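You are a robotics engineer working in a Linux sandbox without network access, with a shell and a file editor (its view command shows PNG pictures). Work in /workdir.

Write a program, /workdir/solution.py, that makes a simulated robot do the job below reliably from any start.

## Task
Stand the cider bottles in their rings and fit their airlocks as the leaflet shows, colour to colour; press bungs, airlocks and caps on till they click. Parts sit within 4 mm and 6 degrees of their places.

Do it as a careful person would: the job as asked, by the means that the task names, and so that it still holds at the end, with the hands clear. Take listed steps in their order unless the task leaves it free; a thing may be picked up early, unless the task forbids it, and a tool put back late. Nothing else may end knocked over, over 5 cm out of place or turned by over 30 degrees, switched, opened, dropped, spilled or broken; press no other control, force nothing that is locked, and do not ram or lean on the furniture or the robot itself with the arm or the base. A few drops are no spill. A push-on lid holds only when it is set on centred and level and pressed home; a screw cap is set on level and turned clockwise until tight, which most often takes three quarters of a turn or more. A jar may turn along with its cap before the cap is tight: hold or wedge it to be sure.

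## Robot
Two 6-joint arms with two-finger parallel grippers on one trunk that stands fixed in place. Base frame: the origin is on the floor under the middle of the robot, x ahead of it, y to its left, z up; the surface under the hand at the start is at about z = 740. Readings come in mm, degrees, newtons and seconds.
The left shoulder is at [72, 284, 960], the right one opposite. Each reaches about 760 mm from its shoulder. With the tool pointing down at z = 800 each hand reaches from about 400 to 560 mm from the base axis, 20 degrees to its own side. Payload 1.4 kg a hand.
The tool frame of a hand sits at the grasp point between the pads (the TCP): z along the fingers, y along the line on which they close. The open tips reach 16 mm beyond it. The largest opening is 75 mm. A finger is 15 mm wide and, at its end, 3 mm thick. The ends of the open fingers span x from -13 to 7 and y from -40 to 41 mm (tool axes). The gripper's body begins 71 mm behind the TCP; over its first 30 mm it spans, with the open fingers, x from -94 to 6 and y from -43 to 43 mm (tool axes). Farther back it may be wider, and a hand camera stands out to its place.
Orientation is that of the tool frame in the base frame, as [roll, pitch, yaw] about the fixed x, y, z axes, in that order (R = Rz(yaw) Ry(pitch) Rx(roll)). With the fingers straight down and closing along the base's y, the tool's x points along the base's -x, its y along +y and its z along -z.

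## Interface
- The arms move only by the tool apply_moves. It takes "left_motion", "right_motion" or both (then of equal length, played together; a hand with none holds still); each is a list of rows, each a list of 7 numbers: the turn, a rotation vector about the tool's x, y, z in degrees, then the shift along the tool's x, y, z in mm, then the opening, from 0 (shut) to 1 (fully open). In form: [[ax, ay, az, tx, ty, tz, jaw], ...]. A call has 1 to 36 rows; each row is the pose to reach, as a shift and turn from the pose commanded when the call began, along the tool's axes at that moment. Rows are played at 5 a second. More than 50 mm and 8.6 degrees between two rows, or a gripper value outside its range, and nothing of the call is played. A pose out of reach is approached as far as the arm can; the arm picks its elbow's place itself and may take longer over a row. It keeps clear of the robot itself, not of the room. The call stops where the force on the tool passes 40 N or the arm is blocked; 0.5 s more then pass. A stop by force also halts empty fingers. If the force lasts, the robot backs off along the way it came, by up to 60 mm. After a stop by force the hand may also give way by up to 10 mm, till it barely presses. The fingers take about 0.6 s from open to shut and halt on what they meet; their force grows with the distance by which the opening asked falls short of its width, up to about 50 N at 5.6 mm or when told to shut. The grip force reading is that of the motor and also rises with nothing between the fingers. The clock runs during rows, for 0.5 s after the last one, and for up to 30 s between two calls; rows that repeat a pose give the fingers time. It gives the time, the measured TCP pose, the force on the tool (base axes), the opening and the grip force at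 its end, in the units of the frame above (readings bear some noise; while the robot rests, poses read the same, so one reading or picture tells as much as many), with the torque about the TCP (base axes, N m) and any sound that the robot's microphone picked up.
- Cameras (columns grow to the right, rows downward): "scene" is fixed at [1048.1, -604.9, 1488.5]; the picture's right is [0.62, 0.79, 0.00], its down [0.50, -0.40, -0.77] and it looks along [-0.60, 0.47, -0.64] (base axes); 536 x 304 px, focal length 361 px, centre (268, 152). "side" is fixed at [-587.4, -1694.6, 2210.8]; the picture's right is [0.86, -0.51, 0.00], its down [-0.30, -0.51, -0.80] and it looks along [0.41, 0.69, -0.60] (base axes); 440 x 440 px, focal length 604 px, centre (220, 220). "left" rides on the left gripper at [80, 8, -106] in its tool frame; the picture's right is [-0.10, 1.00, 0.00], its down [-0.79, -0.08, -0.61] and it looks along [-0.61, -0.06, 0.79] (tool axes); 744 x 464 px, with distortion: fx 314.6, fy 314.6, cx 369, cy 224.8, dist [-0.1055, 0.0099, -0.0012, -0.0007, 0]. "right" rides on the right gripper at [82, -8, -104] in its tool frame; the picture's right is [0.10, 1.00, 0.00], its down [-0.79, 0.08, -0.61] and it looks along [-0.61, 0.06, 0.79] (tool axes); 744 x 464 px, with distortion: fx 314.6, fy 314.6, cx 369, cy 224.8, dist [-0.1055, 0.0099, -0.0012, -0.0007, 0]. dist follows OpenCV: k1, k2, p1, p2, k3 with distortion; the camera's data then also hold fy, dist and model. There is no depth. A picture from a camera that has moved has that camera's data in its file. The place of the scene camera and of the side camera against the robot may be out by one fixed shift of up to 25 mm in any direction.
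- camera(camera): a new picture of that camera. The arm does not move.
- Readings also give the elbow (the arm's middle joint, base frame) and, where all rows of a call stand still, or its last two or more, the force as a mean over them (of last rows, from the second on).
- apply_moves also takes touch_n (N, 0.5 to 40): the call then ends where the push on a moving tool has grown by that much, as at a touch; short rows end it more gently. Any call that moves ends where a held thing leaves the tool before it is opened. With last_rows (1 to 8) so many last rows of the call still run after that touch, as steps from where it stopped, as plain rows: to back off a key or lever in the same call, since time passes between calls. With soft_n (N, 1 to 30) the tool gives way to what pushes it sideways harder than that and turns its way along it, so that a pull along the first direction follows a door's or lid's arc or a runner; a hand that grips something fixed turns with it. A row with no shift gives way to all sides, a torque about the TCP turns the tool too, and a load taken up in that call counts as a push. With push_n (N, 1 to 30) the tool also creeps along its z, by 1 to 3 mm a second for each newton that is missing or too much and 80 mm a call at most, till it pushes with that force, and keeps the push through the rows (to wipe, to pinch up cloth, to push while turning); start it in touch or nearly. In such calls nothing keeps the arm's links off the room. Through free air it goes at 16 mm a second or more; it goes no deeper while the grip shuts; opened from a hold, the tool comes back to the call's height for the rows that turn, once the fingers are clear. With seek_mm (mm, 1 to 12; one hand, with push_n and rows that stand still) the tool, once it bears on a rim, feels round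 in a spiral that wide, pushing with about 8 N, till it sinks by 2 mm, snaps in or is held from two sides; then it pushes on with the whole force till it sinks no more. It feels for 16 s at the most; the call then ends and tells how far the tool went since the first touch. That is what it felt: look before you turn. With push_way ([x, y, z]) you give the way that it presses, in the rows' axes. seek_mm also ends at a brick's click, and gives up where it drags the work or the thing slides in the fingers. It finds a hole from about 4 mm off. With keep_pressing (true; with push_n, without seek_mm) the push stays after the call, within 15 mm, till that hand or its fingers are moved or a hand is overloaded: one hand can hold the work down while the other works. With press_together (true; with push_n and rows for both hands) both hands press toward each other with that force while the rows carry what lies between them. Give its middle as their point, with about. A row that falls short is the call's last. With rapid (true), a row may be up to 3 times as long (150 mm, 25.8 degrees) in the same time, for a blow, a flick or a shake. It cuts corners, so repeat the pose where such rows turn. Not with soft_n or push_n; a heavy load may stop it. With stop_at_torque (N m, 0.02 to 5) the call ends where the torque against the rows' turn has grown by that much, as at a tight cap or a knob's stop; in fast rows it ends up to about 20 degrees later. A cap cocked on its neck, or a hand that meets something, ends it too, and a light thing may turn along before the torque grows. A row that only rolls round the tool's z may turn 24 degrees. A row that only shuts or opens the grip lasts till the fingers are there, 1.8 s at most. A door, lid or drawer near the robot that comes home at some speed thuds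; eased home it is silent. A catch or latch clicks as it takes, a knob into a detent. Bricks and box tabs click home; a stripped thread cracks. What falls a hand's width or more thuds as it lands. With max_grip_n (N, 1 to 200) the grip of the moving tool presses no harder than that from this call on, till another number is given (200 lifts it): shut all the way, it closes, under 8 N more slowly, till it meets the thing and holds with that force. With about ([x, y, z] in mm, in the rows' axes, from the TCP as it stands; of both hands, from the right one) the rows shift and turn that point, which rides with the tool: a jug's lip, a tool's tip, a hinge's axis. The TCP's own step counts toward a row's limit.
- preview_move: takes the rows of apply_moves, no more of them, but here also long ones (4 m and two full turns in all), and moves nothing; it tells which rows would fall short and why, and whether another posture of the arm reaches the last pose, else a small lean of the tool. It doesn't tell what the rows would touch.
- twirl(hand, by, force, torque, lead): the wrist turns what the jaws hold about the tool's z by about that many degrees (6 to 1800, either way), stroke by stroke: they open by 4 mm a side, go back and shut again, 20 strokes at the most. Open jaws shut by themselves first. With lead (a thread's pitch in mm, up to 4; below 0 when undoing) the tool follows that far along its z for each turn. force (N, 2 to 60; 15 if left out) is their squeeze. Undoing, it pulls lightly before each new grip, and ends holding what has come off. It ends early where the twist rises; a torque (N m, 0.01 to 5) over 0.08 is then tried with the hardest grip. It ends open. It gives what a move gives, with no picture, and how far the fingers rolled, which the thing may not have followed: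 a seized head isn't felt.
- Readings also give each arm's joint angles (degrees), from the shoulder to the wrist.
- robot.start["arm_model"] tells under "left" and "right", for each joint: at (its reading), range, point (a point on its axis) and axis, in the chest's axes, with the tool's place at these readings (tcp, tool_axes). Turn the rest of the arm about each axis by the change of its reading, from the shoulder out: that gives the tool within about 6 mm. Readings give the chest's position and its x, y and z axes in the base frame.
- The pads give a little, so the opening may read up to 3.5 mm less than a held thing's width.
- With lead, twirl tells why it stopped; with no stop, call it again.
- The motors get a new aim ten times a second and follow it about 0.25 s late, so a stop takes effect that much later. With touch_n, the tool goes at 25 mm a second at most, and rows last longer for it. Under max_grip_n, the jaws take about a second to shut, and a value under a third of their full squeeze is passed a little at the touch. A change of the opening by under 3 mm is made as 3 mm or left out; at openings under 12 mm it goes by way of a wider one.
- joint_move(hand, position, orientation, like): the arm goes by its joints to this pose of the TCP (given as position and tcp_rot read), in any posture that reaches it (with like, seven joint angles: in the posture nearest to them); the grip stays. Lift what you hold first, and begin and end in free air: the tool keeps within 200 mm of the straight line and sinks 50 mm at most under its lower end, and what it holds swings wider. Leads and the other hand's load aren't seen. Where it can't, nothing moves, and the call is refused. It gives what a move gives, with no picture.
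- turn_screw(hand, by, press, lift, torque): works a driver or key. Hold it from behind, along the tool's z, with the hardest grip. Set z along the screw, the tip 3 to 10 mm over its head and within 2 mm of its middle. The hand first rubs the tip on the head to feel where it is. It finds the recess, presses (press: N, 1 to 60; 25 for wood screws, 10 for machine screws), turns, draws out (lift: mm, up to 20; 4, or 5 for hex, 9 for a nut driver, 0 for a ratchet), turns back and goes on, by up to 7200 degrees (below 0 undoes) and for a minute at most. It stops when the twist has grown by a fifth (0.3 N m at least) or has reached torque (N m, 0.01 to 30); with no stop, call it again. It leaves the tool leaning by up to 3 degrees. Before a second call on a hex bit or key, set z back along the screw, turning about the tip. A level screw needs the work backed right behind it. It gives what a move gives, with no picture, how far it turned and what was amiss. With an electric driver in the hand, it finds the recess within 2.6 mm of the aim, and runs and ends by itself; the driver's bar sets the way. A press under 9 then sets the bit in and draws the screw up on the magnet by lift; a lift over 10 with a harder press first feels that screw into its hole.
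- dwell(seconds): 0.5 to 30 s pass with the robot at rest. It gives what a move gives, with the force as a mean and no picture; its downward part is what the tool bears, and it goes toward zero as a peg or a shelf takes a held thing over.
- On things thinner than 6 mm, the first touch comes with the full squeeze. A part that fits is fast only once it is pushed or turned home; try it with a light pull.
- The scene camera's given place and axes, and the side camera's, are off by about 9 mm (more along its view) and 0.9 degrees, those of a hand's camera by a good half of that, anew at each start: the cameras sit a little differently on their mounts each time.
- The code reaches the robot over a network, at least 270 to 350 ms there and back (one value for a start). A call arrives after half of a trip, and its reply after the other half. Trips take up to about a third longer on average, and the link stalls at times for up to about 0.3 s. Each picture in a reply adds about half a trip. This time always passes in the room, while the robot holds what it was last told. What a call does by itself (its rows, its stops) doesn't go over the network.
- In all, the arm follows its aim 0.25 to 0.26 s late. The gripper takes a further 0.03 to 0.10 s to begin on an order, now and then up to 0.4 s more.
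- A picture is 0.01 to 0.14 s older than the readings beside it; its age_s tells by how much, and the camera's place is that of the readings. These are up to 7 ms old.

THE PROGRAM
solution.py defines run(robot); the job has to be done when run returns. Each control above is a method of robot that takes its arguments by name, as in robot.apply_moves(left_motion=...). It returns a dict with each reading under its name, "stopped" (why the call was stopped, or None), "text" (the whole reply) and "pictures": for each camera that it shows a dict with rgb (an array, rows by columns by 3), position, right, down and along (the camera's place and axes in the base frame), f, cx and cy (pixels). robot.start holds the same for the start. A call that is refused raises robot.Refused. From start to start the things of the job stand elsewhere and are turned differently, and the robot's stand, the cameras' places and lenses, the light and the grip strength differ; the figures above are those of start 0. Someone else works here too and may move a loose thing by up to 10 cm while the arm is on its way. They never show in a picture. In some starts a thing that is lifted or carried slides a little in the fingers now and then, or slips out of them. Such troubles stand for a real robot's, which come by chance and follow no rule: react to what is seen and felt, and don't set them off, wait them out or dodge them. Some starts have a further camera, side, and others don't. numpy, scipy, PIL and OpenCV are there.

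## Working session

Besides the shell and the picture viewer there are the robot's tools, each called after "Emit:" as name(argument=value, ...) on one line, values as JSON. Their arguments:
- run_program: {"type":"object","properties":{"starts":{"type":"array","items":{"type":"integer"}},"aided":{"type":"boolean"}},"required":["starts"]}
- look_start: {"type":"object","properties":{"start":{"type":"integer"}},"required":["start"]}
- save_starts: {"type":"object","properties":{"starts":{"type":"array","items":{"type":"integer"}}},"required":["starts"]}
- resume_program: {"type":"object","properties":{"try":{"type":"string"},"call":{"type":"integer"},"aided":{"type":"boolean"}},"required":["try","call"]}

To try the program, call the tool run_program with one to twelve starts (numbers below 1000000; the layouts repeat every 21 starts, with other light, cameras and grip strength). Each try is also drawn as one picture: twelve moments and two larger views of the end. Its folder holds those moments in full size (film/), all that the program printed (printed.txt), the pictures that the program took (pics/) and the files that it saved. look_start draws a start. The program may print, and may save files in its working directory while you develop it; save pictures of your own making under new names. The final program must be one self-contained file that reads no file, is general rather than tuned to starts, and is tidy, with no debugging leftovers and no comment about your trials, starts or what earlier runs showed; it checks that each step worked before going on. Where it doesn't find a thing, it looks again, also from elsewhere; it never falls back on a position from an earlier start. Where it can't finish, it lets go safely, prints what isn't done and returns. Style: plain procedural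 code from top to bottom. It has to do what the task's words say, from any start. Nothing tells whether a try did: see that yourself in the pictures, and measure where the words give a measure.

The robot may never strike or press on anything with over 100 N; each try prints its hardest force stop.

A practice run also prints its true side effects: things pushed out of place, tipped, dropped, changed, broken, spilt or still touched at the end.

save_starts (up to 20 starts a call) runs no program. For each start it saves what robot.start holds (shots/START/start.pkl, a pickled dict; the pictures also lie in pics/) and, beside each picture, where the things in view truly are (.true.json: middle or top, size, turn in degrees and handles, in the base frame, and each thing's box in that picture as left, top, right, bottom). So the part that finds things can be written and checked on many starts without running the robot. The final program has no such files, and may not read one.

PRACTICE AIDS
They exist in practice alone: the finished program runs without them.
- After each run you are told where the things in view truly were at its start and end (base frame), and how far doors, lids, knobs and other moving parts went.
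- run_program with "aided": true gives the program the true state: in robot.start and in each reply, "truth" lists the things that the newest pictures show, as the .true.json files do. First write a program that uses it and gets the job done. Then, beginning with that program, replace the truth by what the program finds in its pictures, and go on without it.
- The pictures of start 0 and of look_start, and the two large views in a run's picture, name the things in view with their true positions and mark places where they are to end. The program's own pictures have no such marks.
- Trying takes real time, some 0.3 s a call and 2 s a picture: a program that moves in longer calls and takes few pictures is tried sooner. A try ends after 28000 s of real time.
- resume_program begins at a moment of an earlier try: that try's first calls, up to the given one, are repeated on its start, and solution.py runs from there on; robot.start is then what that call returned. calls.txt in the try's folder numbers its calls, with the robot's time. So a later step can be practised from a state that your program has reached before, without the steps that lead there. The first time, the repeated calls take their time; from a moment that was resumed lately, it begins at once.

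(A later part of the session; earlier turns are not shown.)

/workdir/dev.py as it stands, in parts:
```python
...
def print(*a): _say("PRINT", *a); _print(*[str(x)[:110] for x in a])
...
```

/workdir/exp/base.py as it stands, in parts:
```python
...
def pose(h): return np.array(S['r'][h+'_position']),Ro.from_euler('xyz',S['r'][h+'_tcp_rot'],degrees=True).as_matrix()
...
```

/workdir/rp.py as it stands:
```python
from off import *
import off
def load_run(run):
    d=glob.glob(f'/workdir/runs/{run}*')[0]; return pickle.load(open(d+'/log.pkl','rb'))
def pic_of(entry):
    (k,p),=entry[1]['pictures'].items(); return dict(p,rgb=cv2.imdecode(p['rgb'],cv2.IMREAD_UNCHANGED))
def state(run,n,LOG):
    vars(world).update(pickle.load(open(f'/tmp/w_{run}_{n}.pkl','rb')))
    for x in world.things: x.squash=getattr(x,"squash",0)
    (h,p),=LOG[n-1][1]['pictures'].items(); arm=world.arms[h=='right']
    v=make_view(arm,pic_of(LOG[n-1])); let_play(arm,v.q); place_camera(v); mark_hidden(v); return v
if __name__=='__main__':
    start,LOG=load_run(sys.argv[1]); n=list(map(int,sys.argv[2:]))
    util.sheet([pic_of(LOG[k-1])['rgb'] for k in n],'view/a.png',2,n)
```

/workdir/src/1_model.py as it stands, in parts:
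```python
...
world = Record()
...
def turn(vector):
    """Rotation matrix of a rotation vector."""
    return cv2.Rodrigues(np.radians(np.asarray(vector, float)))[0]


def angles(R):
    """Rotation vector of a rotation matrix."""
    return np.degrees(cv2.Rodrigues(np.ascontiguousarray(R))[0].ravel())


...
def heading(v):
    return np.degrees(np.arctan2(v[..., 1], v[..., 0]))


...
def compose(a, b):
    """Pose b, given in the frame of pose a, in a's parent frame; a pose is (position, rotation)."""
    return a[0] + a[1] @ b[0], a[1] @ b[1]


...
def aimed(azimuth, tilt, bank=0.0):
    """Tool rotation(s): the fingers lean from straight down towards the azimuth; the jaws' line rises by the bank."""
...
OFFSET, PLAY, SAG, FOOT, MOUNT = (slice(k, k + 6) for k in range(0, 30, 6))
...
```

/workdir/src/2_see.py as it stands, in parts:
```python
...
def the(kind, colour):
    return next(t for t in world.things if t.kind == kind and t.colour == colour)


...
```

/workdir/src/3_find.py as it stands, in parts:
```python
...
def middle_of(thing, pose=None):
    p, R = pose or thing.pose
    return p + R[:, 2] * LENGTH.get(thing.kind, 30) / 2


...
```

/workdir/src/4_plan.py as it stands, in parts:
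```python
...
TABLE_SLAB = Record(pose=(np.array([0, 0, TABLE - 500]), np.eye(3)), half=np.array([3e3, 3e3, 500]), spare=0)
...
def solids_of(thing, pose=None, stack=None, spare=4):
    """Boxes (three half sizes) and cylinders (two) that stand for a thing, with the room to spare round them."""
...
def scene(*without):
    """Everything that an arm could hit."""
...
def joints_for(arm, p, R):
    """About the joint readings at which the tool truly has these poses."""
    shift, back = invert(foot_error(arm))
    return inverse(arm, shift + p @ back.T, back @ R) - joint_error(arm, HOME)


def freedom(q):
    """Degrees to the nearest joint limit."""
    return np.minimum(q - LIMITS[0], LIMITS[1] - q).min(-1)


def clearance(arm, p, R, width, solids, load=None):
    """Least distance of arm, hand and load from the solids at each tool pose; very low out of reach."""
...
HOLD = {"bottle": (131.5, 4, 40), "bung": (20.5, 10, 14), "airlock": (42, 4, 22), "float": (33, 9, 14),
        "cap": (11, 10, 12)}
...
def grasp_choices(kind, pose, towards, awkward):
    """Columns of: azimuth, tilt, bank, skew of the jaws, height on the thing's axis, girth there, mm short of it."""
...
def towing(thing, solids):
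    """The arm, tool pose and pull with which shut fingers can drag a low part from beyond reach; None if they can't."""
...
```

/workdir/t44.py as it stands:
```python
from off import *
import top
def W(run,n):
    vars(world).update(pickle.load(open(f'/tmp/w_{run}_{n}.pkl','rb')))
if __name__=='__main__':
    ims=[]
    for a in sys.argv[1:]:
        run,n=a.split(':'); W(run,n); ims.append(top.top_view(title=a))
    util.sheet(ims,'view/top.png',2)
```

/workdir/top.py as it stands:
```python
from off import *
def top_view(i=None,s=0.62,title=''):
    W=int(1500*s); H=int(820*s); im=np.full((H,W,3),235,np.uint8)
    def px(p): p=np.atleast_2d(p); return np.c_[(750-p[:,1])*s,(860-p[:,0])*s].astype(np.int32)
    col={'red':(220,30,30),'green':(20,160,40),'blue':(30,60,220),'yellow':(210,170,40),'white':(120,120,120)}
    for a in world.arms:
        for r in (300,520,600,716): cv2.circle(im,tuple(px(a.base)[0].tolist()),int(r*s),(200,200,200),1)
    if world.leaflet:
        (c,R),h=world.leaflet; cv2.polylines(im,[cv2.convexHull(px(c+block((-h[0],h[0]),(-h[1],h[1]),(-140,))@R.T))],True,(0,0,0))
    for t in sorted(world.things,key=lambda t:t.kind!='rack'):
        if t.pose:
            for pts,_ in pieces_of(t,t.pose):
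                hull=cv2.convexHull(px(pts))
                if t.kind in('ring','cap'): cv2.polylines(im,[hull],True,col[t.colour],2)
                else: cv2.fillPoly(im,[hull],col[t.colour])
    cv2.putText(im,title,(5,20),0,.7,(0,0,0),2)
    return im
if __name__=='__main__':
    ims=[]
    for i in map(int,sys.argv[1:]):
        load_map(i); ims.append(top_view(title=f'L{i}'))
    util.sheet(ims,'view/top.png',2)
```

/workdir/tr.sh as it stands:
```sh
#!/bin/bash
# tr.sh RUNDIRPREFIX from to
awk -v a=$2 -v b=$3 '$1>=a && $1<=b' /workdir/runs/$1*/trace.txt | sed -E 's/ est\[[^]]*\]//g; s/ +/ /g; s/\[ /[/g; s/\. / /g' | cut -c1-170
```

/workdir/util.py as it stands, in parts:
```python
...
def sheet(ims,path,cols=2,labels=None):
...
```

View /workdir/view/top.png

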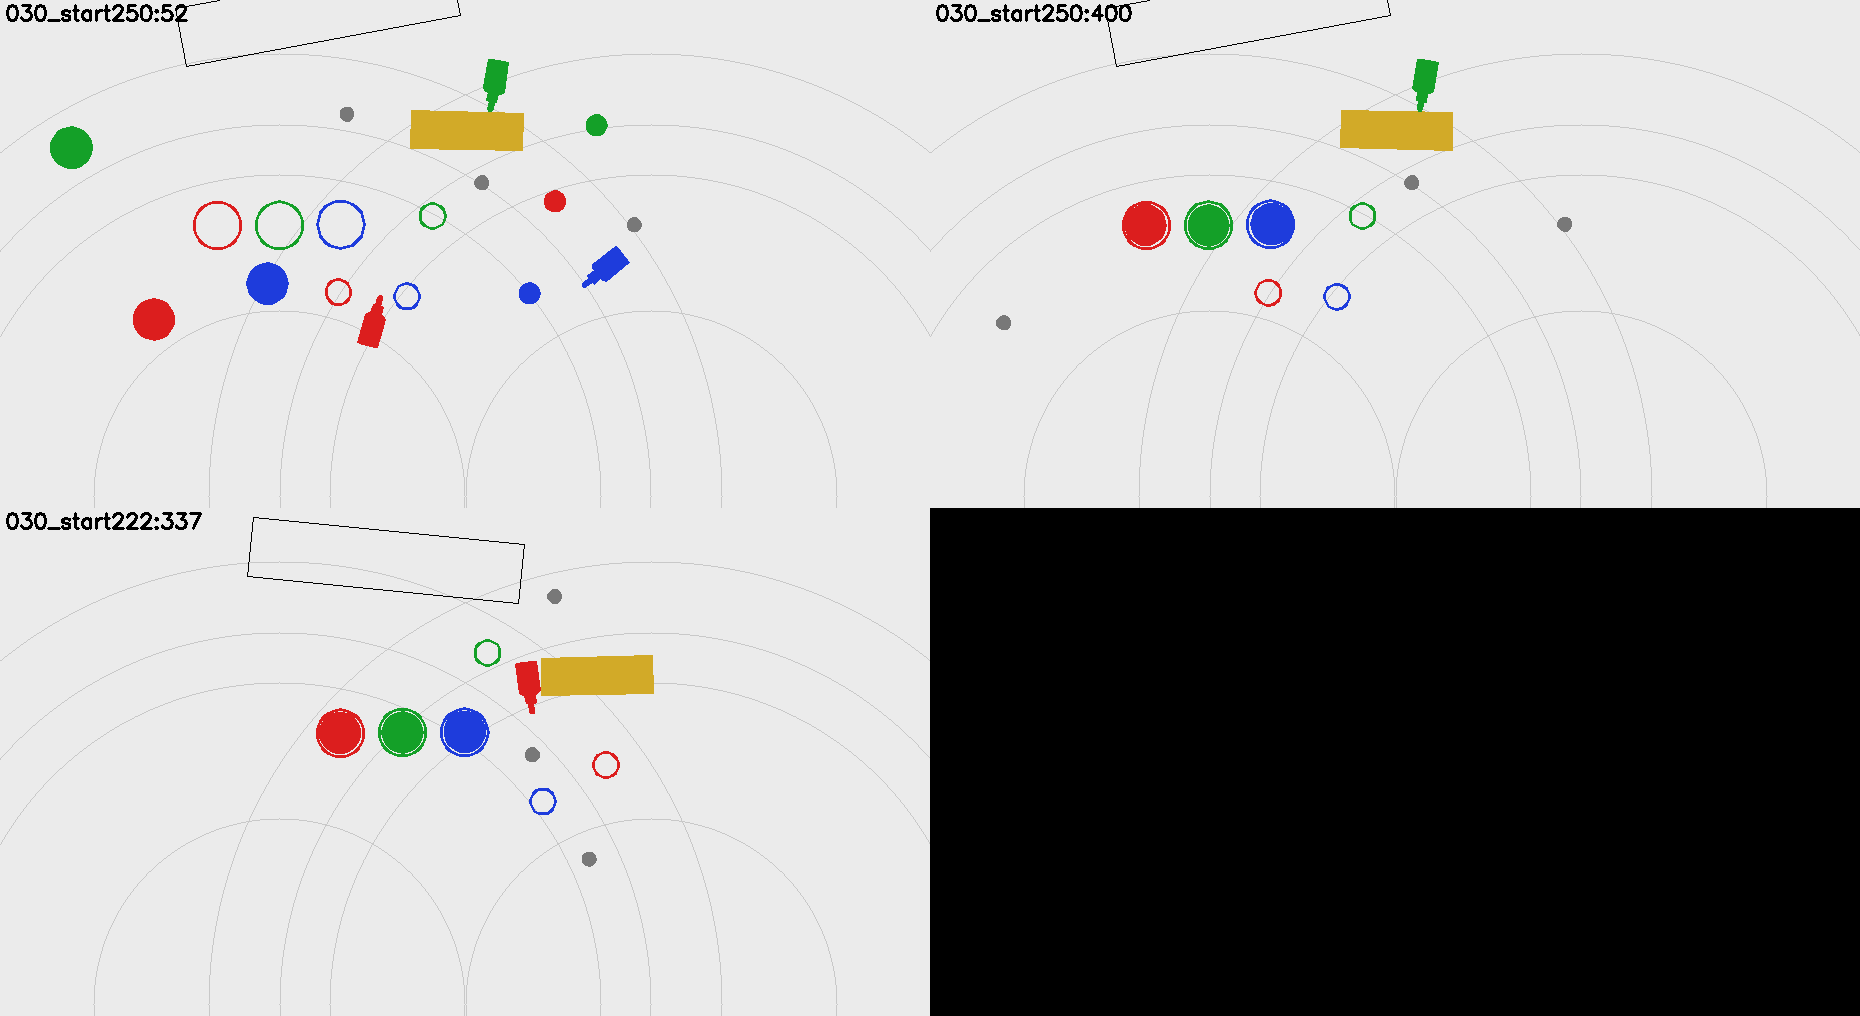

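```bash
cd /workdir && grep -A6 -E "pick air-g" runs/028_start229/trace.txt | cut -c1-130 | head -8; ls runs | grep -E "start(19|40|61|124|229)$"; cat > t45.py <<'EOF'
from t44 import *
run,n=sys.argv[1].split(':'); W(run,n); t=the('airlock',sys.argv[2]); pose=t.pose; print(pose[0],middle_of(t),pose[1][:,2])
for arm in world.arms:
    print(arm.name,arm.errors[OFFSET],arm.errors[FOOT])
    kind='airlock'; towards=heading(pose[0]-arm.base)
    azimuth,tilt,bank,skew,height,girth,short=ch=grasp_choices(kind,pose,towards,True)
    R=aimed(azimuth,tilt,bank); depth=np.minimum(HOLD[kind][1]+np.abs(bank)/3.5,11)
    point=pose[0]+pose[1][:,2]*height[:,None]; p=point-R[...,2]*depth[:,None]
    q=joints_for(arm,p,R); f=freedom(q); keep=f>-4
    if not keep.any(): continue
    width=np.minimum(girth/np.cos(np.radians(skew))+15*np.abs(np.tan(np.radians(skew)))+9,75)
    S=scene(t); rack=solids_of(the('rack','yellow'))
    rows=[]
    for k in np.flatnonzero(keep):
        a=(p[k:k+1],R[k:k+1],width[k:k+1])
        rows.append((*ch[:6,k],f[k],clearance(arm,*a,[TABLE_SLAB])[0],clearance(arm,*a,rack)[0],clearance(arm,*a,solids_of(t,spare=0))[0]))
    rows=np.array(rows); rows=rows[np.argsort(-rows[:,6:9].min(1))]; print('az tilt bank skew h girth free table rack own'); print(rows[:14].round(1))
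print(towing(t,scene(t)))
EOF
python t45.py 030_start250:400 green
```

```text
305  645.6 pick air-g  [365.  54.  10.  15.  42.  34.   0.]
308  653.6    look air-g[0.93 n51 s1.3] est[722.1 -46.6 756.5] t89 err[ 1.1  0.4 -0.5] t90
310  657.0    look air-g[0.97 n32 s1.7] est[721.6 -46.3 756.5] t89 err[ 0.6  0.7 -0.5] t90
312  661.5    settle miss[-0.2 -0.1 -1. ] trim[ 0.  -0.1  0.3 -0.1  0.1  0.1]
313  664.8    set_jaws w33.3 f20.2
314  667.6 put_down right  
315  667.6    locate rac-y None  true[[650.0, -4.0, 755.0]]
--
016_start124
019_start124
028_start229
[680.62 -40.05 755.63] [721.08 -46.66 756.17] [ 0.99 -0.16  0.01]
left [ 0.44  0.06 -0.49  2.65  0.43 -3.83] [ 6.54  1.91 -3.11  0.01 -0.62  0.  ]
az tilt bank skew h girth free table rack own
[[350.7  52.  -28.    0.   21.   17.    4.1   2.6  -7.    1.6]
 [350.7  56.  -20.    0.   21.   17.    8.6  -4.3  -7.8   0.7]
 [350.7  54.  -28.    0.   21.   17.   12.3   0.2  -7.8   1.6]
 [350.7  56.  -28.    0.   21.   17.   17.6  -4.6  -8.6   1.7]
 [365.7  50.  -28.   15.   21.   17.    0.1   1.5  -9.7  -2. ]
 [365.7  52.  -28.   15.   21.   17.    8.7   1.5 -10.6  -1.9]
 [320.7  56.   20.  -30.   21.   17.    4.2  -4.3 -11.3  -3.6]
 [365.7  54.  -28.   15.   21.   17.   13.7   0.2 -11.4  -1.8]
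 [365.7  56.  -28.   15.   21.   17.   17.4  -4.6 -12.3  -1.7]
 [320.7  54.   28.  -30.   21.   17.    0.4  -0.1 -13.1  -2.4]
 [320.7  56.   28.  -30.   21.   17.   10.8  -4.6 -14.   -2.3]
 [308.7  56.   20.  -42.   21.   17.    8.3  -4.3 -15.1  -3.3]
 [308.7  52.   28.  -42.   21.   17.    7.4  -2.  -15.9  -1.5]
 [308.7  54.   28.  -42.   21.   17.   14.   -2.  -15.9  -1.4]]
right [ 0.16  0.53 -0.1   0.67 -0.43 -0.05] [ 2.45 -2.67  0.05 -0.12 -1.08  0.  ]
az tilt bank skew h girth free table rack own
[[380.7  48.   20.   30.   21.   17.    5.3   1.4   1.2  -3.8]
 [365.7  54.   10.   15.   42.   34.    7.9   0.8   7.6   4. ]
 [380.7  54.   10.   30.   42.   34.    3.2   0.8   1.5   3.3]
 [365.7  54.   20.   15.   56.   34.    2.6   0.   -0.    4.4]
 [365.7  54.   20.   15.   42.   34.   19.6  -0.1   2.4   4.7]
 [365.7  52.   20.   15.   42.   34.   13.8  -0.2   4.2   4.7]
 [365.7  50.   20.   15.   42.   34.    5.   -0.2   6.1   4.7]
 [380.7  50.   20.   30.   21.   17.   15.1   1.4  -0.3  -3.9]
 [350.7  54.   20.    0.   56.   34.   -0.7   0.9   1.3   4.5]
 [380.7  54.  -10.   30.   42.   34.    1.6   0.8  -0.9   3. ]
 [350.7  50.   28.    0.   56.   34.    7.2  -1.    1.    4.5]
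 [350.7  52.   28.    0.   56.   34.   13.4  -1.   -0.9   4.5]
 [392.7  54.   20.   42.   21.   17.   10.6   0.1  -1.   -3.9]
 [350.7  50.   20.    0.   42.   34.    6.3   0.7  -1.2   4.5]]
None
```

```bash
cd /workdir && grep -nE "PRINT|pick bun-b" runs/030_start212/trace.txt | cut -c1-100; n=$(grep -E "insert .* bot-b" runs/030_start212/trace.txt | head -1 | awk '{print $1}'); ./tr.sh 030_start212 $((n-10)) $((n+50)) | grep -v settle | cut -c1-150
```

```text
70:122  280.1 PRINT blue bottle: it slipped from the fingers
138:242  501.4 pick bun-b  [-43.  24.   0.   0.  20.  34.   0.]
223:363  680.0 PRINT blue bung: it does not go in
231:371  697.3 pick bun-b  [47. 12.  0.  0. 20. 34.  0.]
242:384  723.9 PRINT blue bung: stopped in row 10 (left hand): the force on the tool passed its limi
279:455  839.6 pick bun-b  [44.  4.  0.  0. 20. 34.  0.]
282:458  845.7 PRINT blue bung: it has moved
284:458  845.7 pick bun-b  [47. 12.  0.  0. 20. 34.  0.]
294:474  877.4 pick bun-b  [322.   4.   0.   0.  20.  34.   0.]
302:483  900.2 PRINT blue bung: it lies badly in the fingers
309:491  917.1 pick bun-b  [47.  8.  0.  0. 20. 34.  0.]
524:911 1682.6 PRINT All three bottles are fitted.
241 499.9 push_until_click True
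242 501.4 pick bun-b [-43 24 0 0 20 34 0.]
246 511.2 look bun-b[1.00 n62 s0.3] t0 err[0.6 -1.4 -0.2] t0
248 514.1 look bun-b[1.00 n71 s0.3] t0 err[0.5 -1.5 -0.2] t0
250 520.0 set_jaws w28.6 f12.3
251 522.7 insert left bot-b 
252 522.7 look bun-b[0.93 n68 s1.4] t1 err[1.2 -1.9 -0.7] t1
255 530.1 look bun-b[0.96 n70 s0.6] t0 err[1.6 -1.2 -0.8] t1 | bot-b[0.97 n65 s0.7] t1 err[0.6 -0.4 2 ] t0
257 532.6 look bun-b[0.95 n69 s0.6] t1 err[1.5 -1.3 -1.4] t1 | bot-b[0.84 n46 s1.4] t1 err[0.5 -0.4 2.1] t0
260 538.0 dip True [-0.6 -0.7 -3.3]
262 540.4 find_slid 0.78 t45 err[-4.9 3.1 2.1] t11
262 540.4 look bun-b[0.78 n62 s2.1] t45 err[-4.9 3.1 2.1] t11 | bot-b[0.94 n46 s1.4] t1 err[0.5 -0.5 2.1] t0
263 543.0 sink False
265 546.6 find_slid None t1 err[-3.7 3.4 -2.4] t33
265 546.6 look bun-b[0.67 n52 s1.6] t1 err[-3.7 3.4 -2.4] t33 | bot-b UNSEEN[none] t1 err[0.5 -0.5 2.1] t0
271 554.8 dip True [0.3 -0.1 -3.4]
273 556.7 look bun-b[0.80 n41 s1.8] t0 err[-4.9 3.9 -4.4] t35 | bot-b UNSEEN[none] t1 err[-1.6 0.5 1.1] t2
274 559.4 sink False
276 560.7 find_slid None t3 err[-5.4 3.7 -3 ] t36
276 560.7 look bun-b[0.66 n52 s2.7] t3 err[-5.4 3.7 -3 ] t36 | bot-b UNSEEN[none] t1 err[0.4 -0.5 2.1] t0
279 565.7 dip True [0.2 0.2 -3.9]
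281 567.6 look bun-b[0.96 n51 s1.6] t1 err[-6.2 4.7 -4.6] t35 | bot-b UNSEEN[none] t1 err[-2.6 0.5 0.1] t2
282 570.4 sink False
284 571.7 find_slid None t1 err[-6.1 4.7 -2.9] t35
284 571.7 look bun-b[0.60 n48 s2.2] t1 err[-6.1 4.7 -2.9] t35 | bot-b UNSEEN[none] t1 err[0.4 -0.5 2.1] t0
288 577.7 dip True [-0.5 -0.2 -4.1]
290 579.6 look bun-b[0.79 n42 s1.9] t1 err[-7.2 4.9 -4.8] t35 | bot-b UNSEEN[none] t1 err[-2.6 0.5 1.1] t2
291 582.2 sink False
293 583.5 find_slid None t1 err[-6 4.7 -3.1] t34
293 583.5 look bun-b[0.65 n52 s2.3] t1 err[-6 4.7 -3.1] t34 | bot-b UNSEEN[none] t1 err[0.4 -0.5 2.1] t0
296 588.3 dip True [-0.2 0.3 -4.4]
298 590.0 look bun-b[0.98 n53 s1.7] t2 err[-7.2 5.2 -5.3] t35 | bot-b UNSEEN[none] t1 err[-2.6 0.5 0.1] t2
299 592.8 sink False
301 594.0 look bun-b[0.73 n59 s2.3] t2 err[-7.1 5.7 -3.4] t34 | bot-b UNSEEN[none] t1 err[0.4 -0.5 2.1] t0
```

```bash
cd /workdir && ./tr.sh 030_start212 355 500 | grep -vE "settle|dip|sink|UNSEEN.none|find_slid None" | cut -c1-150 | head -48; python rp.py 030_start212 257 262 265 273 364 381
```

```text
363 680.0 PRINT blue bung: it does not go in
363 680.0 recover 
363 680.0 put_down left 
364 680.0 look bun-b[0.64 n51 s2.6] t2 err[-6.4 4.8 -3.4] t34
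367 689.6 look bun-b[0.73 n59 s2.0] t63 err[-5.2 -4.5 7.1] t29
370 695.3 set_jaws w51.2 f0.0
371 697.3 pick bun-b [47 12 0 0 20 34 0.]
373 699.1 look bun-b[0.59 n38 s3.1] t77 err[0.8 -0.4 2.3] t0
375 701.8 look bun-b[0.66 n47 s1.2] t77 err[1 0 1.] t0
378 708.5 set_jaws w28.2 f12.3
379 710.8 insert left bot-b 
380 710.8 look bun-b[0.60 n46 s2.6] t69 err[-2.2 -1.6 3.7] t0
383 720.2 find_slid 0.72 t38 err[-1.5 0.7 -1 ] t69
384 723.9 HEARD/STOP None stopped in row 10 (left hand): the force on the tool passed its limit at 53 N (the readings are from after the stop); the co
384 723.9 PRINT blue bung: stopped in row 10 (left hand): the force on the tool passed its limit at 53 N (the readings are from after the stop); the c
384 723.9 recover 
385 725.6 put_down left 
386 725.6 look bun-b[0.63 n46 s2.3] t41 err[-6.2 1.7 -9 ] t139
389 734.6 look bun-b[0.68 n48 s1.8] t74 err[-7.1 -8 -3.8] t108
395 743.6 set_jaws w51.2 f0.0
396 745.5 pick bun-g [-51 28 0 0 20 34 0.]
400 758.2 look bun-g[1.00 n64 s0.9] t0 err[0.4 -1.9 -0.1] t0
402 761.0 look bun-g[1.00 n73 s0.8] t0 err[0.6 -2.4 -0.1] t0
406 768.5 set_jaws w29.9 f10.4
407 771.2 insert left bot-g 
408 771.2 look bun-g[1.00 n77 s3.0] t1 err[1.6 -3.3 -0.2] t0
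411 779.8 look bun-g[0.96 n72 s0.9] t2 err[2.3 0.3 0.2] t2 | bot-g[0.92 n66 s1.2] t0 err[1.6 0.1 1.3] t0
413 782.4 look bun-g[0.99 n75 s0.9] t4 err[1.8 -0.1 0 ] t4 | bot-g UNSEEN[0.34 n29 s3.2] t0 err[-8.5 0.1 -2.6] t9
422 793.8 look bun-g[0.68 n51 s2.6] t2 err[2 -0.3 -0.8] t3 | bot-g[0.93 n41 s1.3] t0 err[0.6 -0.1 1.4] t0
431 804.7 look bun-g[0.67 n50 s2.3] t1 err[2.1 -0.4 -0.3] t1 | bot-g[0.89 n40 s0.9] t0 err[0.6 -0.2 1.4] t0
438 813.9 look bun-g[0.67 n47 s2.0] t1 err[2.3 -0.5 -0.9] t1 | bot-g[0.88 n42 s1.0] t0 err[0.6 -0.2 1.5] t0
439 816.5 set_jaws w50.8 f0.1
440 818.3 press bun-g left 
443 822.5 look bun-g[0.94 n50 s0.9] t1 err[0.5 -0 0.2] t0 | bot-g[0.94 n46 s1.3] t0 err[0.5 -0.4 1.5] t0
453 835.6 HEARD/STOP snap None
454 838.1 push_until_click True
455 839.6 pick bun-b [44 4 0 0 20 34 0.]
458 845.7 locate bun-b 1.0 t63 err[0.3 0.3 1.5] t63
458 845.7 look bun-b[1.00 n57 s0.7] t63 err[0.3 0.3 1.5] t63
458 845.7 PRINT blue bung: it has moved
458 845.7 recover 
458 845.7 pick bun-b [47 12 0 0 20 34 0.]
460 848.6 look bun-b[1.00 n60 s0.8] t64 err[0.5 0.2 1.3] t63
462 851.5 look bun-b[1.00 n70 s1.1] t64 err[0.8 0.3 1 ] t63
464 857.1 set_jaws w29.2 f8.3
465 859.4 put_down left 
466 859.4 look bun-b[0.96 n71 s2.3] t69 err[1.1 0.5 -0.5] t63
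469 869.0 look bun-b[1.00 n74 s1.4] t66 err[1.1 0.8 -0.2] t57Traceback (most recent call last):
  File "/workdir/rp.py", line 14, in <module>
    util.sheet([pic_of(LOG[k-1])['rgb'] for k in n],'view/a.png',2,n)
                ~~~~~~^^^^^^^^^^
  File "/workdir/rp.py", line 6, in pic_of
    (k,p),=entry[1]['pictures'].items(); return dict(p,rgb=cv2.imdecode(p['rgb'],cv2.IMREAD_UNCHANGED))
    ^^^^^^
ValueError: not enough values to unpack (expected 1, got 0)
```

View /workdir/view/a.png

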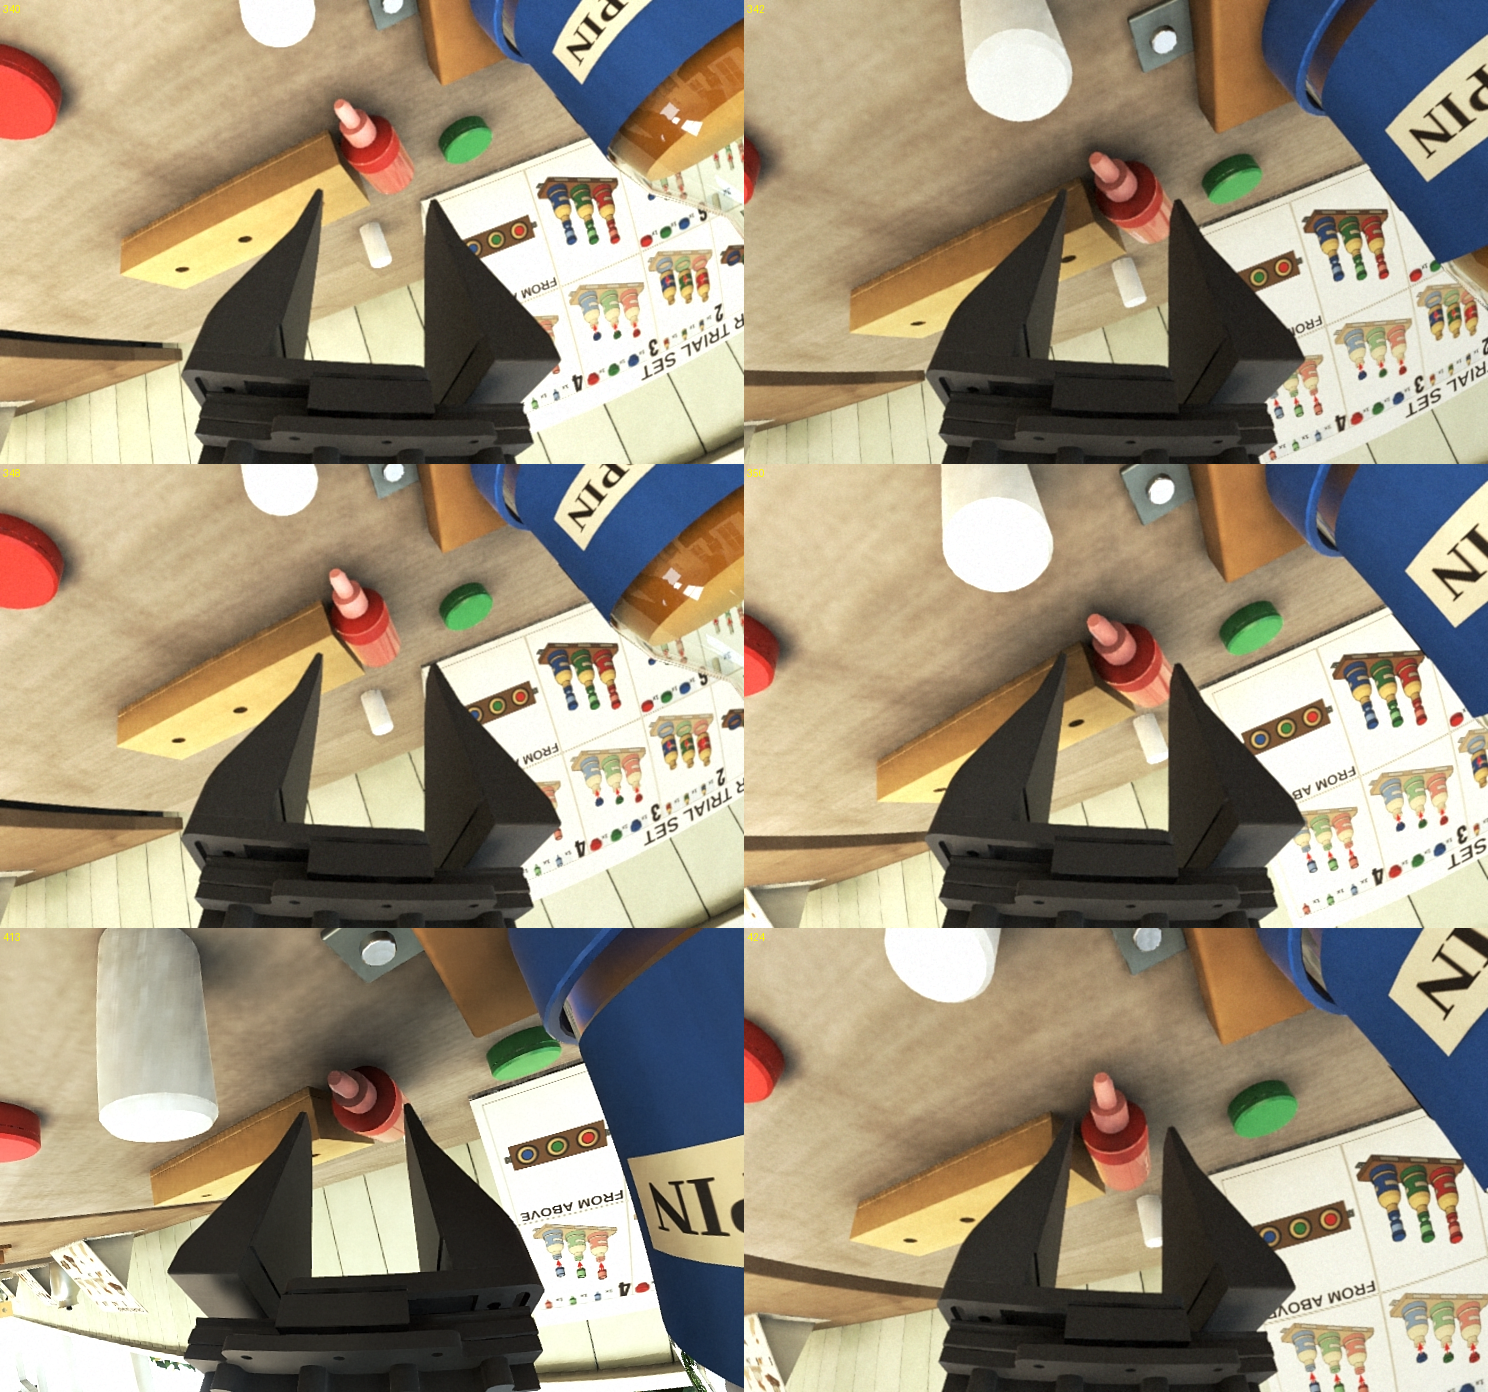

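```bash
cd /workdir && cat > crop.py <<'EOF'
from rp import *
ims=[];lab=[]
for a in sys.argv[1:]:
    run,ns=a.split(':'); start,LOG=load_run(run)
    for n in map(int,ns.split(',')):
        ims.append(cv2.resize(pic_of(LOG[n-1])['rgb'][70:330,250:490],None,fx=1.3,fy=1.3,interpolation=cv2.INTER_CUBIC)); lab.append(n)
util.sheet(ims,'view/a.png',4,lab)
EOF
python crop.py 030_start212:257,262,265,273,364,373,380,413
```

```text
(no output)
```

View /workdir/view/a.png

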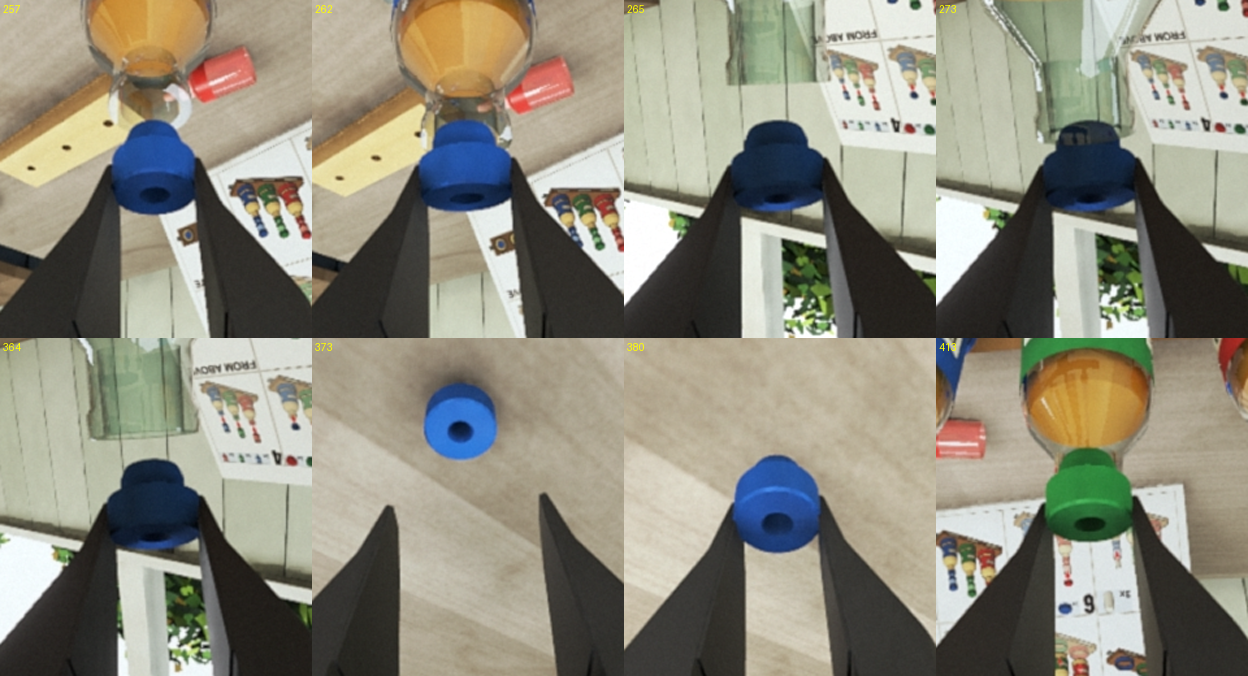

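```bash
cd /workdir && grep -E "^(408|411|413|41[4-9]|42[0-2]) " runs/030_start212/trace.txt | cut -c1-200; python - <<'EOF'
from rp import *
start,LOG=load_run('030_start212')
print(LOG[383][1]['text'][:520])
for n in list(range(382,390))+[395,399,403,405,407,409,410,412,414]:
    k,r=LOG[n-1]
    if 'camera' not in k: print(n,[x for x in k],len(k.get('left_motion',[])),np.round(r['left_position']),np.round(r['left_contact_force']),r['stopped'] and r['stopped'][:30])
EOF
```

```text
408  771.2    look bun-g[1.00 n77 s3.0] est[ 443.6 -170.3  783.8] t1 err[ 1.6 -3.3 -0.2] t0
411  779.8    look bun-g[0.96 n72 s0.9] est[467.3 300.3 922.2] t2 err[2.3 0.3 0.2] t2 | bot-g[0.92 n66 s1.2] est[500.6 300.1 833.3] t0 err[1.6 0.1 1.3] t0
413  782.4    look bun-g[0.99 n75 s0.9] est[494.8 301.9 918. ] t4 err[ 1.8 -0.1  0. ] t4 | bot-g UNSEEN[0.34 n29 s3.2] est[500.5 300.1 833.4] t0 err[-8.5  0.1 -2.6] t9
419  791.0    settle miss[ 2.3 -0.2  1.1] trim[-0.6 -2.   0.1 -1.1 -0.8  0.9]
420  792.2    dip False [ 3.5  0.5 -2. ]
422  793.8    find_slid None  est[504.  299.7 934.2] t2 err[ 2.  -0.3 -0.8] t3
422  793.8    look bun-g[0.68 n51 s2.6] est[504.  299.7 934.2] t2 err[ 2.  -0.3 -0.8] t3 | bot-g[0.93 n41 s1.3] est[500.6 299.9 833.4] t0 err[ 0.6 -0.1  1.4] t0
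t: 723.9
left_position: [464.2, 215.0, 892.5]
left_tcp_rot: [-88.7, 73.0, -132.8]
left_contact_force: [-0.8, 2.0, 2.7]
left_ft_torque: [-0.08, -0.04, 0.0]
left_gripper_width: 31.3
left_finger_force: 14.0
left_joint angles: [-7.8, 33.9, 0.0, 147.3, -91.8, 38.2, 17.5]
left_elbow: [226.0, 323.2, 1178.9]
right_position: [267.8, -447.4, 1104.1]
right_tcp_rot: [179.8, 29.9, 145.4]
right_contact_force: [-1.1, -0.6, 0.5]
right_ft_torque: [-0.01, 0.0, 0.0]
right_gripper_width: 75.0
right_finger_force: 0.1
right_joint angles
382 ['left_motion'] 7 [461. 229. 953.] [ 2.  0. -1.] None
384 ['left_motion'] 14 [464. 215. 892.] [-1.  2.  3.] stopped in row 10 (left hand):
385 ['left_motion'] 4 [445. 228. 894.] [ 0. -1. -2.] None
387 ['left_motion'] 7 [402. 310. 934.] [ 1.  0. -3.] None
388 ['left_motion'] 20 [298. 546. 783.] [ 0. -1. -0.] None
395 ['left_motion'] 3 [308. 551. 768.] [0. 0. 1.] None
399 ['left_motion'] 14 [ 432. -164.  840.] [-3.  4. -0.] None
403 ['left_motion'] 3 [ 435. -178.  774.] [-3.  4.  0.] None
405 ['left_motion'] 1 [ 436. -176.  776.] [ 2. -3. -1.] None
407 ['left_motion'] 9 [ 439. -175.  810.] [ 0.  1. -0.] None
409 ['left_motion'] 21 [412. 225. 997.] [-1.  0. -0.] None
410 ['left_motion'] 7 [466. 301. 945.] [ 1. -1.  1.] None
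412 ['left_motion'] 5 [494. 302. 941.] [-3.  1. -0.] None
414 ['left_motion'] 3 [496. 301. 934.] [1. 1. 4.] None
```

```bash
cd /workdir && grep -l joint_move exp/*.py; cat > t46.py <<'EOF'
from rp import *
run,h=sys.argv[1],sys.argv[2]; start,LOG=load_run(run)
def rd(r): 
    a,b,c=r[h+'_tcp_rot']; return np.array(r[h+'_position'],float),turn(Z*c)@turn(Y*b)@turn(X*a)
C=rd(start); res=[]
for n,(k,r) in enumerate(LOG,1):
    if h+'_motion' in k:
        row=k[h+'_motion'][-1]; C=compose(C,(np.array(row[3:6]),turn(row[:3])))
        if r['stopped']:
            C=rd(r); print(n,r['stopped'][:300]); res.append(None)
        else: res.append(np.r_[rd(r)[0]-C[0],angles(rd(r)[1]@C[1].T)])
seg=[]
for x in res+[None]:
    if x is None:
        if seg: print(len(seg),np.median(seg,0).round(1),'first10',np.median(seg[:10],0).round(1))
        seg=[]
    else: seg.append(x)
EOF
python t46.py 030_start212 left; python t46.py 030_start222 right;  python t46.py 030_start222 left; python t46.py 028_start213 left; python t46.py 028_start213 right
```

```text
122 stopped in row 12 (left hand): the held thing left the tool; the commanded pose is now the measured one
384 stopped in row 10 (left hand): the force on the tool passed its limit at 53 N (the readings are from after the stop); the commanded pose is now the measured one
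71 [ 0.1  0.4 -0.   0.   0.1 -0. ] first10 [0.2 0.5 0.1 0.1 0.  0. ]
195 [-0.9 -0.1 -0.2  0.   0.1  0. ] first10 [ 0.   0.2  0.5  0.1 -0.  -0. ]
411 [ -0.6   1.7 -11.6  -1.1   2.2   0.7] first10 [-11.1  -4.1 -11.6  -1.2   2.4   0.6]
329 stopped in row 10 (right hand): the held thing left the tool; the commanded pose is now the measured one
449 stopped in row 1 (right hand): the held thing left the tool; the commanded pose is now the measured one
106 [ 0.4  0.2  0.3  0.  -0.  -0. ] first10 [ 0.3  0.2  0.1 -0.   0.  -0. ]
46 [ 1.  -0.1  1.5  0.1 -0.1  0. ] first10 [-0.2 -0.1  0.6  0.   0.1  0.1]
19 [ 0.4  0.5  0.3  0.1 -0.   0.1] first10 [ 0.1  0.4  0.1  0.1 -0.   0.1]
416 stopped in row 3 (left hand): the held thing left the tool; the commanded pose is now the measured one
185 [-0.5  0.3  0.2  0.   0.  -0.1] first10 [ 0.4  0.2  0.3  0.  -0.1  0. ]
5 [ 1.4  0.2 -0.   0.1 -0.1 -0. ] first10 [ 1.4  0.2 -0.   0.1 -0.1 -0. ]
446 stopped in row 15 (left hand): the held thing left the tool; the commanded pose is now the measured one
203 [ 0.2  0.4 -0.7  0.   0.1  0. ] first10 [ 0.2  0.6  0.   0.1 -0.   0.1]
163 [ 0.8 -0.4  0.6 -0.  -0.  -0. ] first10 [-0.3 -0.1 -0.1 -0.   0.  -0.1]
613 stopped in row 7 (right hand): the held thing left the tool; the commanded pose is now the measured one
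167 [ 0.5 -0.2 -0.2 -0.1  0.1 -0. ] first10 [ 0.5  0.2 -0.1  0.   0.  -0. ]
57 [ 0.6  0.4  1.1  0.  -0.1  0.1] first10 [ 1.1  0.4  1.1  0.  -0.   0.1]
```

```bash
cd /workdir && for s in 214 228; do echo == $s; grep -B9 -A3 -E "PRINT (red bung: it lies|white float: no|red cap: it did)" runs/030_start$s/trace.txt | grep -vE "locate|set_jaws|recover" | sed -E 's/ +/ /g; s/\[ /[/g; s/\. / /g' | cut -c1-180 | head -44; done
```

```text
== 214
155 349.8 look bun-r[0.99 n76 s1.5] est[565.3 38.6 787.7] t1 err[0.3 -4.4 -0.3] t0
159 361.8 look bun-r[0.99 n76 s0.6] est[230.5 507.6 933 ] t0 err[3.5 1.6 -2 ] t1 | bot-r[0.97 n61 s1.6] est[249.7 530.4 833.4] t1 err[2.7 0.4 1.4] t0
161 364.3 look bun-r[0.81 n63 s1.5] est[246.9 529.9 932.4] t0 err[3.9 0.9 -1.6] t1 | bot-r[0.96 n46 s1.1] est[249.6 530.4 833.5] t1 err[2.6 0.4 1.5] t0
162 366.5 settle miss[-0.3 -0.1 0.7] trim[0 0 0 0 0 0.]
163 367.8 dip True [-1 -1 -3.2]
165 369.7 find_slid 0.74 est[246.2 528.8 917 ] t48 err[0.2 -2.2 0 ] t14
165 369.7 look bun-r[0.74 n61 s1.9] est[246.2 528.8 917 ] t48 err[0.2 -2.2 0 ] t14 | bot-r[0.98 n43 s1.3] est[249.7 530.4 833.6] t1 err[2.7 0.4 0.6] t0
166 372.4 sink False
168 375.9 look bun-r[0.73 n61 s1.6] est[247.3 528.6 930.7] t0 err[-0.7 -3.4 -4.3] t32 | bot-r UNSEEN[none] est[249.7 530.4 833.6] t1 err[2.7 0.4 1.6] t0
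168 375.9 PRINT red bung: it lies badly in the fingers
168 375.9 put_down left 
169 375.9 look bun-r[0.75 n62 s1.1] est[247 528.1 930.6] t1 err[-1 -3.9 -4.4] t32
--
512 993.4 look bot-g[0.93 n99 s0.7] est[321.4 460.2 833.2] t0 err[2.4 0.2 1.2] t0
512 993.4 shows_float True [[240.0, 247.0, 249.0], [80.0, 146.0, 82.0]]
512 993.4 pick flo-w [69 -16 0 0 33 22 0.]
515 1002.0 look flo-w[0.98 n41 s0.7] est[390.3 486.1 761.5] t0 err[2.3 -1.9 -0.5] t0
517 1004.8 look flo-w[0.87 n48 s1.3] est[390.5 486.6 761.5] t0 err[2.5 -1.4 -0.5] t0
519 1008.3 settle miss[0.2 0.5 -0.6] trim[-0 0.1 -0.1 0.2 0.2 -0.1]
521 1013.5 put_down left 
522 1013.5 look flo-w[0.90 n57 s1.1] est[390.5 485.9 793.9] t0 err[2.5 -1.1 -1.1] t0
522 1013.5 PRINT white float: no free way
523 1022.0 put_down left 
524 1022.0 look flo-w[0.90 n57 s0.9] est[393.1 488.6 821.2] t0 err[2.1 -0.4 -1.8] t1
== 228
 37 76.5 tow cap-r right 
 39 103.6 look cap-r[1.00 n71 s1.7] est[747.4 -90.7 747 ] t0 err[-0.6 0.3 0 ] t0
 41 107.6 settle miss[-0.1 0.3 0.6] trim[0 0.4 -0.6 0.7 0 0 ]
 45 116.0 look cap-r[1.00 n63 s0.2] est[754.9 -96.7 747 ] t0 err[-1.1 0.3 -0 ] t0
 45 116.0 PRINT red cap: it did not come along
 45 116.0 tow cap-r right 
 47 118.7 look cap-r[1.00 n77 s0.9] est[754.8 -96.7 747 ] t0 err[-1.2 0.3 0 ] t0
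 48 121.9 settle miss[0.3 -0.3 3.2] trim[0 0 0 0 0 0.]
 52 130.4 look cap-r[1.00 n66 s0.3] est[755.2 -96.5 747 ] t0 err[-0.8 -0.5 -0 ] t0
 52 130.4 PRINT red cap: it did not come along
 52 130.4 tow cap-r right 
 55 135.6 look cap-r[1.00 n71 s0.7] est[755.2 -96.3 747 ] t0 err[-0.8 -0.3 0 ] t0
 57 139.6 settle miss[0.4 -0.3 0.2] trim[0.1 1.4 -2.5 1.4 0.1 0.1]
 61 147.8 look cap-r[1.00 n75 s0.3] est[756 -96.1 747 ] t0 err[-1 -0.1 0 ] t0
 61 147.8 PRINT red cap: it did not come along
 61 147.8 tow cap-r right 
 63 150.7 look cap-r[1.00 n74 s1.3] est[755.7 -95.9 747.1] t0 err[-1.3 0.1 0.1] t0
 64 153.7 settle miss[0.7 -0.6 0.7] trim[0 0 0 0 0 0.]
 68 161.8 look cap-r[1.00 n75 s0.5] est[756.2 -96.1 747.1] t0 err[0.2 -0.1 0.1] t0
 68 161.8 PRINT red cap: it did not come along
 68 161.8 pick cap-g [29 28 0 0 11 40 0.]
 71 172.0 look cap-g[1.00 n74 s1.0] est[589 -8.4 746.8] t0 err[-0 0.6 -0.2] t0
```

```bash
cd /workdir && grep -A7 -E "(tow|pick) cap-r" runs/030_start228/trace.txt | awk '$1>69' | grep -vE "locate|recover" | sed -E 's/ +/ /g; s/\[ /[/g; s/\. / /g' | cut -c1-130 | head -30; python - <<'EOF'
from rp import *
start,LOG=load_run('030_start228')
for n in list(range(40,45))+list(range(48,52)):
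    k,r=LOG[n-1]
    if 'camera' not in k: print(n,len(k.get('right_motion',[])),np.round(r['right_position'],1),np.round(r['right_tcp_rot']),np.round(r['right_contact_force']),np.round(r['right_joint angles']),r['right_gripper_width'])
EOF
grep -h -A5 " tow " runs/02[6-9]*/trace.txt | grep -E "tow|look|PRINT" | sed -E 's/ +/ /g; s/\[ /[/g; s/\. / /g' | cut -c1-100 | head -40; python rp.py 030_start228 39 45
```

```text
670 1294.6 tow cap-r right 
673 1302.2 look cap-r[1.00 n77 s1.4] est[758 -96.4 746.8] t1 err[2 -0.4 -0.2] t0
674 1305.5 settle miss[-0.3 -0.4 0 ] trim[0 0 0 0 0 0.]
677 1313.8 set_jaws w44.5 f0.1
678 1313.8 look cap-r[1.00 n80 s3.4] est[726.1 -103.6 747 ] t0 err[1.1 -0.6 0 ] t0
678 1313.8 pick cap-r [-4 52 0 0 11 40 7.]
681 1320.6 look cap-r[1.00 n74 s1.0] est[725.9 -103.1 747.1] t0 err[0.9 -0.1 0.1] t0
683 1323.3 look cap-r[0.97 n74 s2.4] est[727.1 -103.9 746.9] t1 err[2.1 -0.9 -0.1] t0
686 1328.2 settle miss[-0.3 0.5 0.4] trim[-0.1 -0 0.1 0 -0.4 -0.1]
687 1331.0 set_jaws w39.0 f12.7
688 1333.7 put_down right 
689 1333.7 look cap-r[0.92 n72 s1.3] est[727.1 -104.1 780.9] t3 err[1.1 -1.1 -0.1] t0
693 1348.6 look cap-r[0.92 n68 s0.5] est[371.3 142.4 773.8] t4 err[-1.7 1.4 -1.2] t2
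698 1356.9 pick cap-r [-27 28 0 0 11 40 0.]
702 1371.1 look cap-r[1.00 n70 s0.7] est[368.5 143.5 747 ] t0 err[-2.5 1.5 -0 ] t0
704 1373.8 look cap-r[1.00 n78 s1.9] est[366.7 143.1 746.9] t0 err[-4.3 1.1 -0.1] t0
707 1378.3 settle miss[-0.1 0.5 -0.1] trim[0.2 0.1 -0.6 0.6 -0 0.2]
708 1381.3 set_jaws w38.7 f9.9
709 1383.7 insert left bot-r 
710 1383.7 look cap-r[0.89 n74 s1.7] est[368.8 142 781.5] t1 err[-3.2 1 -0.5] t0
713 1390.1 look cap-r[0.94 n60 s1.0] est[472.7 207.6 1009.4] t1 err[-1.3 1.6 1.4] t0 | bot-r[0.91 n86 s2.0] est[499.9 201.6 833.1]
40 7 [740.2 -95.7 784.5] [129.  11. 116.] [-3. -1.  1.] [12. 84.  0. 31. 14. 86. 73.] 0.0
41 1 [738.8 -95.3 781.8] [130.  10. 116.] [-1. -0.  2.] [12. 84.  0. 30. 15. 86. 73.] 0.0
42 20 [ 686.1 -111.3  757.9] [132.  10. 116.] [ 3.  0. -0.] [12. 69.  0. 66. -4. 86. 73.] 0.0
43 4 [ 691.2 -111.4  805. ] [130.  10. 116.] [-0.  0. -0.] [12. 64.  0. 67. -1. 86. 73.] 0.0
44 3 [ 691.1 -111.1  805.3] [130.  10. 116.] [ 1.  1. -1.] [12. 63.  0. 67. -1. 86. 73.] 44.5
48 7 [ 746.4 -102.5  784.1] [127.  11. 115.] [-2. -0.  0.] [12. 84.  0. 32. 10. 86. 73.] 0.0
49 20 [ 694.6 -116.9  759.1] [129.  10. 116.] [2. 2. 0.] [11. 70.  0. 66. -7. 86. 73.] 0.0
50 4 [ 698.7 -116.1  808.3] [128.  11. 115.] [ 3.  0. -1.] [11. 64.  0. 67. -4. 85. 73.] 0.0
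51 3 [ 698.4 -115.8  808.5] [128.  11. 115.] [ 1. -0.  0.] [11. 64.  0. 67. -4. 85. 73.] 44.5
 38 80.7 tow bun-g right 
 40 98.5 look bun-g[1.00 n59 s2.0] est[727.3 -130 752.4] t0 err[-0.7 2 -0.6] t0
 45 109.9 look bun-g UNSEEN[0.80 n43 s0.8] est[678.9 -142.4 752.4] t0 err[-36.1 -0.4 -1.6] t63
 37 75.4 tow cap-r right 
 39 97.0 look cap-r[1.00 n77 s1.4] est[747.6 -91.4 747.1] t0 err[-0.4 -0.4 0.1] t0
 44 108.4 look cap-r[1.00 n66 s1.8] est[706.2 -100.4 747.2] t0 err[0.2 -1.4 0.2] t0
 37 76.0 tow bun-g right 
 39 92.7 look bun-g[1.00 n63 s0.8] est[729.5 -131.9 752.5] t0 err[1.5 0.1 -0.5] t0
 44 103.8 look bun-g[0.83 n59 s2.5] est[713.4 -130.8 756.1] t78 err[2.4 1.2 2.1] t63
 37 77.9 tow cap-r right 
 39 98.2 look cap-r[1.00 n62 s0.8] est[748.6 -93.6 747.3] t1 err[0.6 -2.6 0.3] t0
 47 112.8 look cap-r[1.00 n71 s4.4] est[736.2 -103.7 747.4] t1 err[-0.8 -3.7 0.4] t0
 47 112.8 tow cap-r right 
 49 115.5 look cap-r[1.00 n66 s1.6] est[736.5 -103.8 747.4] t0 err[-0.5 -3.8 0.4] t0
 54 127.0 look cap-r[1.00 n65 s1.9] est[695.9 -113.5 747.4] t0 err[-0.1 -3.5 0.4] t0
134 300.5 tow bun-g right 
137 309.2 look bun-g[1.00 n70 s0.7] est[733.7 -129 752.3] t0 err[-2.3 3 -0.7] t0
142 321.1 look bun-g[0.97 n64 s1.1] est[721.4 -133 753.1] t63 err[1.4 2 -0.9] t63
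276 592.0 tow bun-g right 
279 601.3 look bun-g[0.76 n53 s2.6] est[718.9 -131.8 752.8] t46 err[-1.1 3.2 -1.2] t63
```

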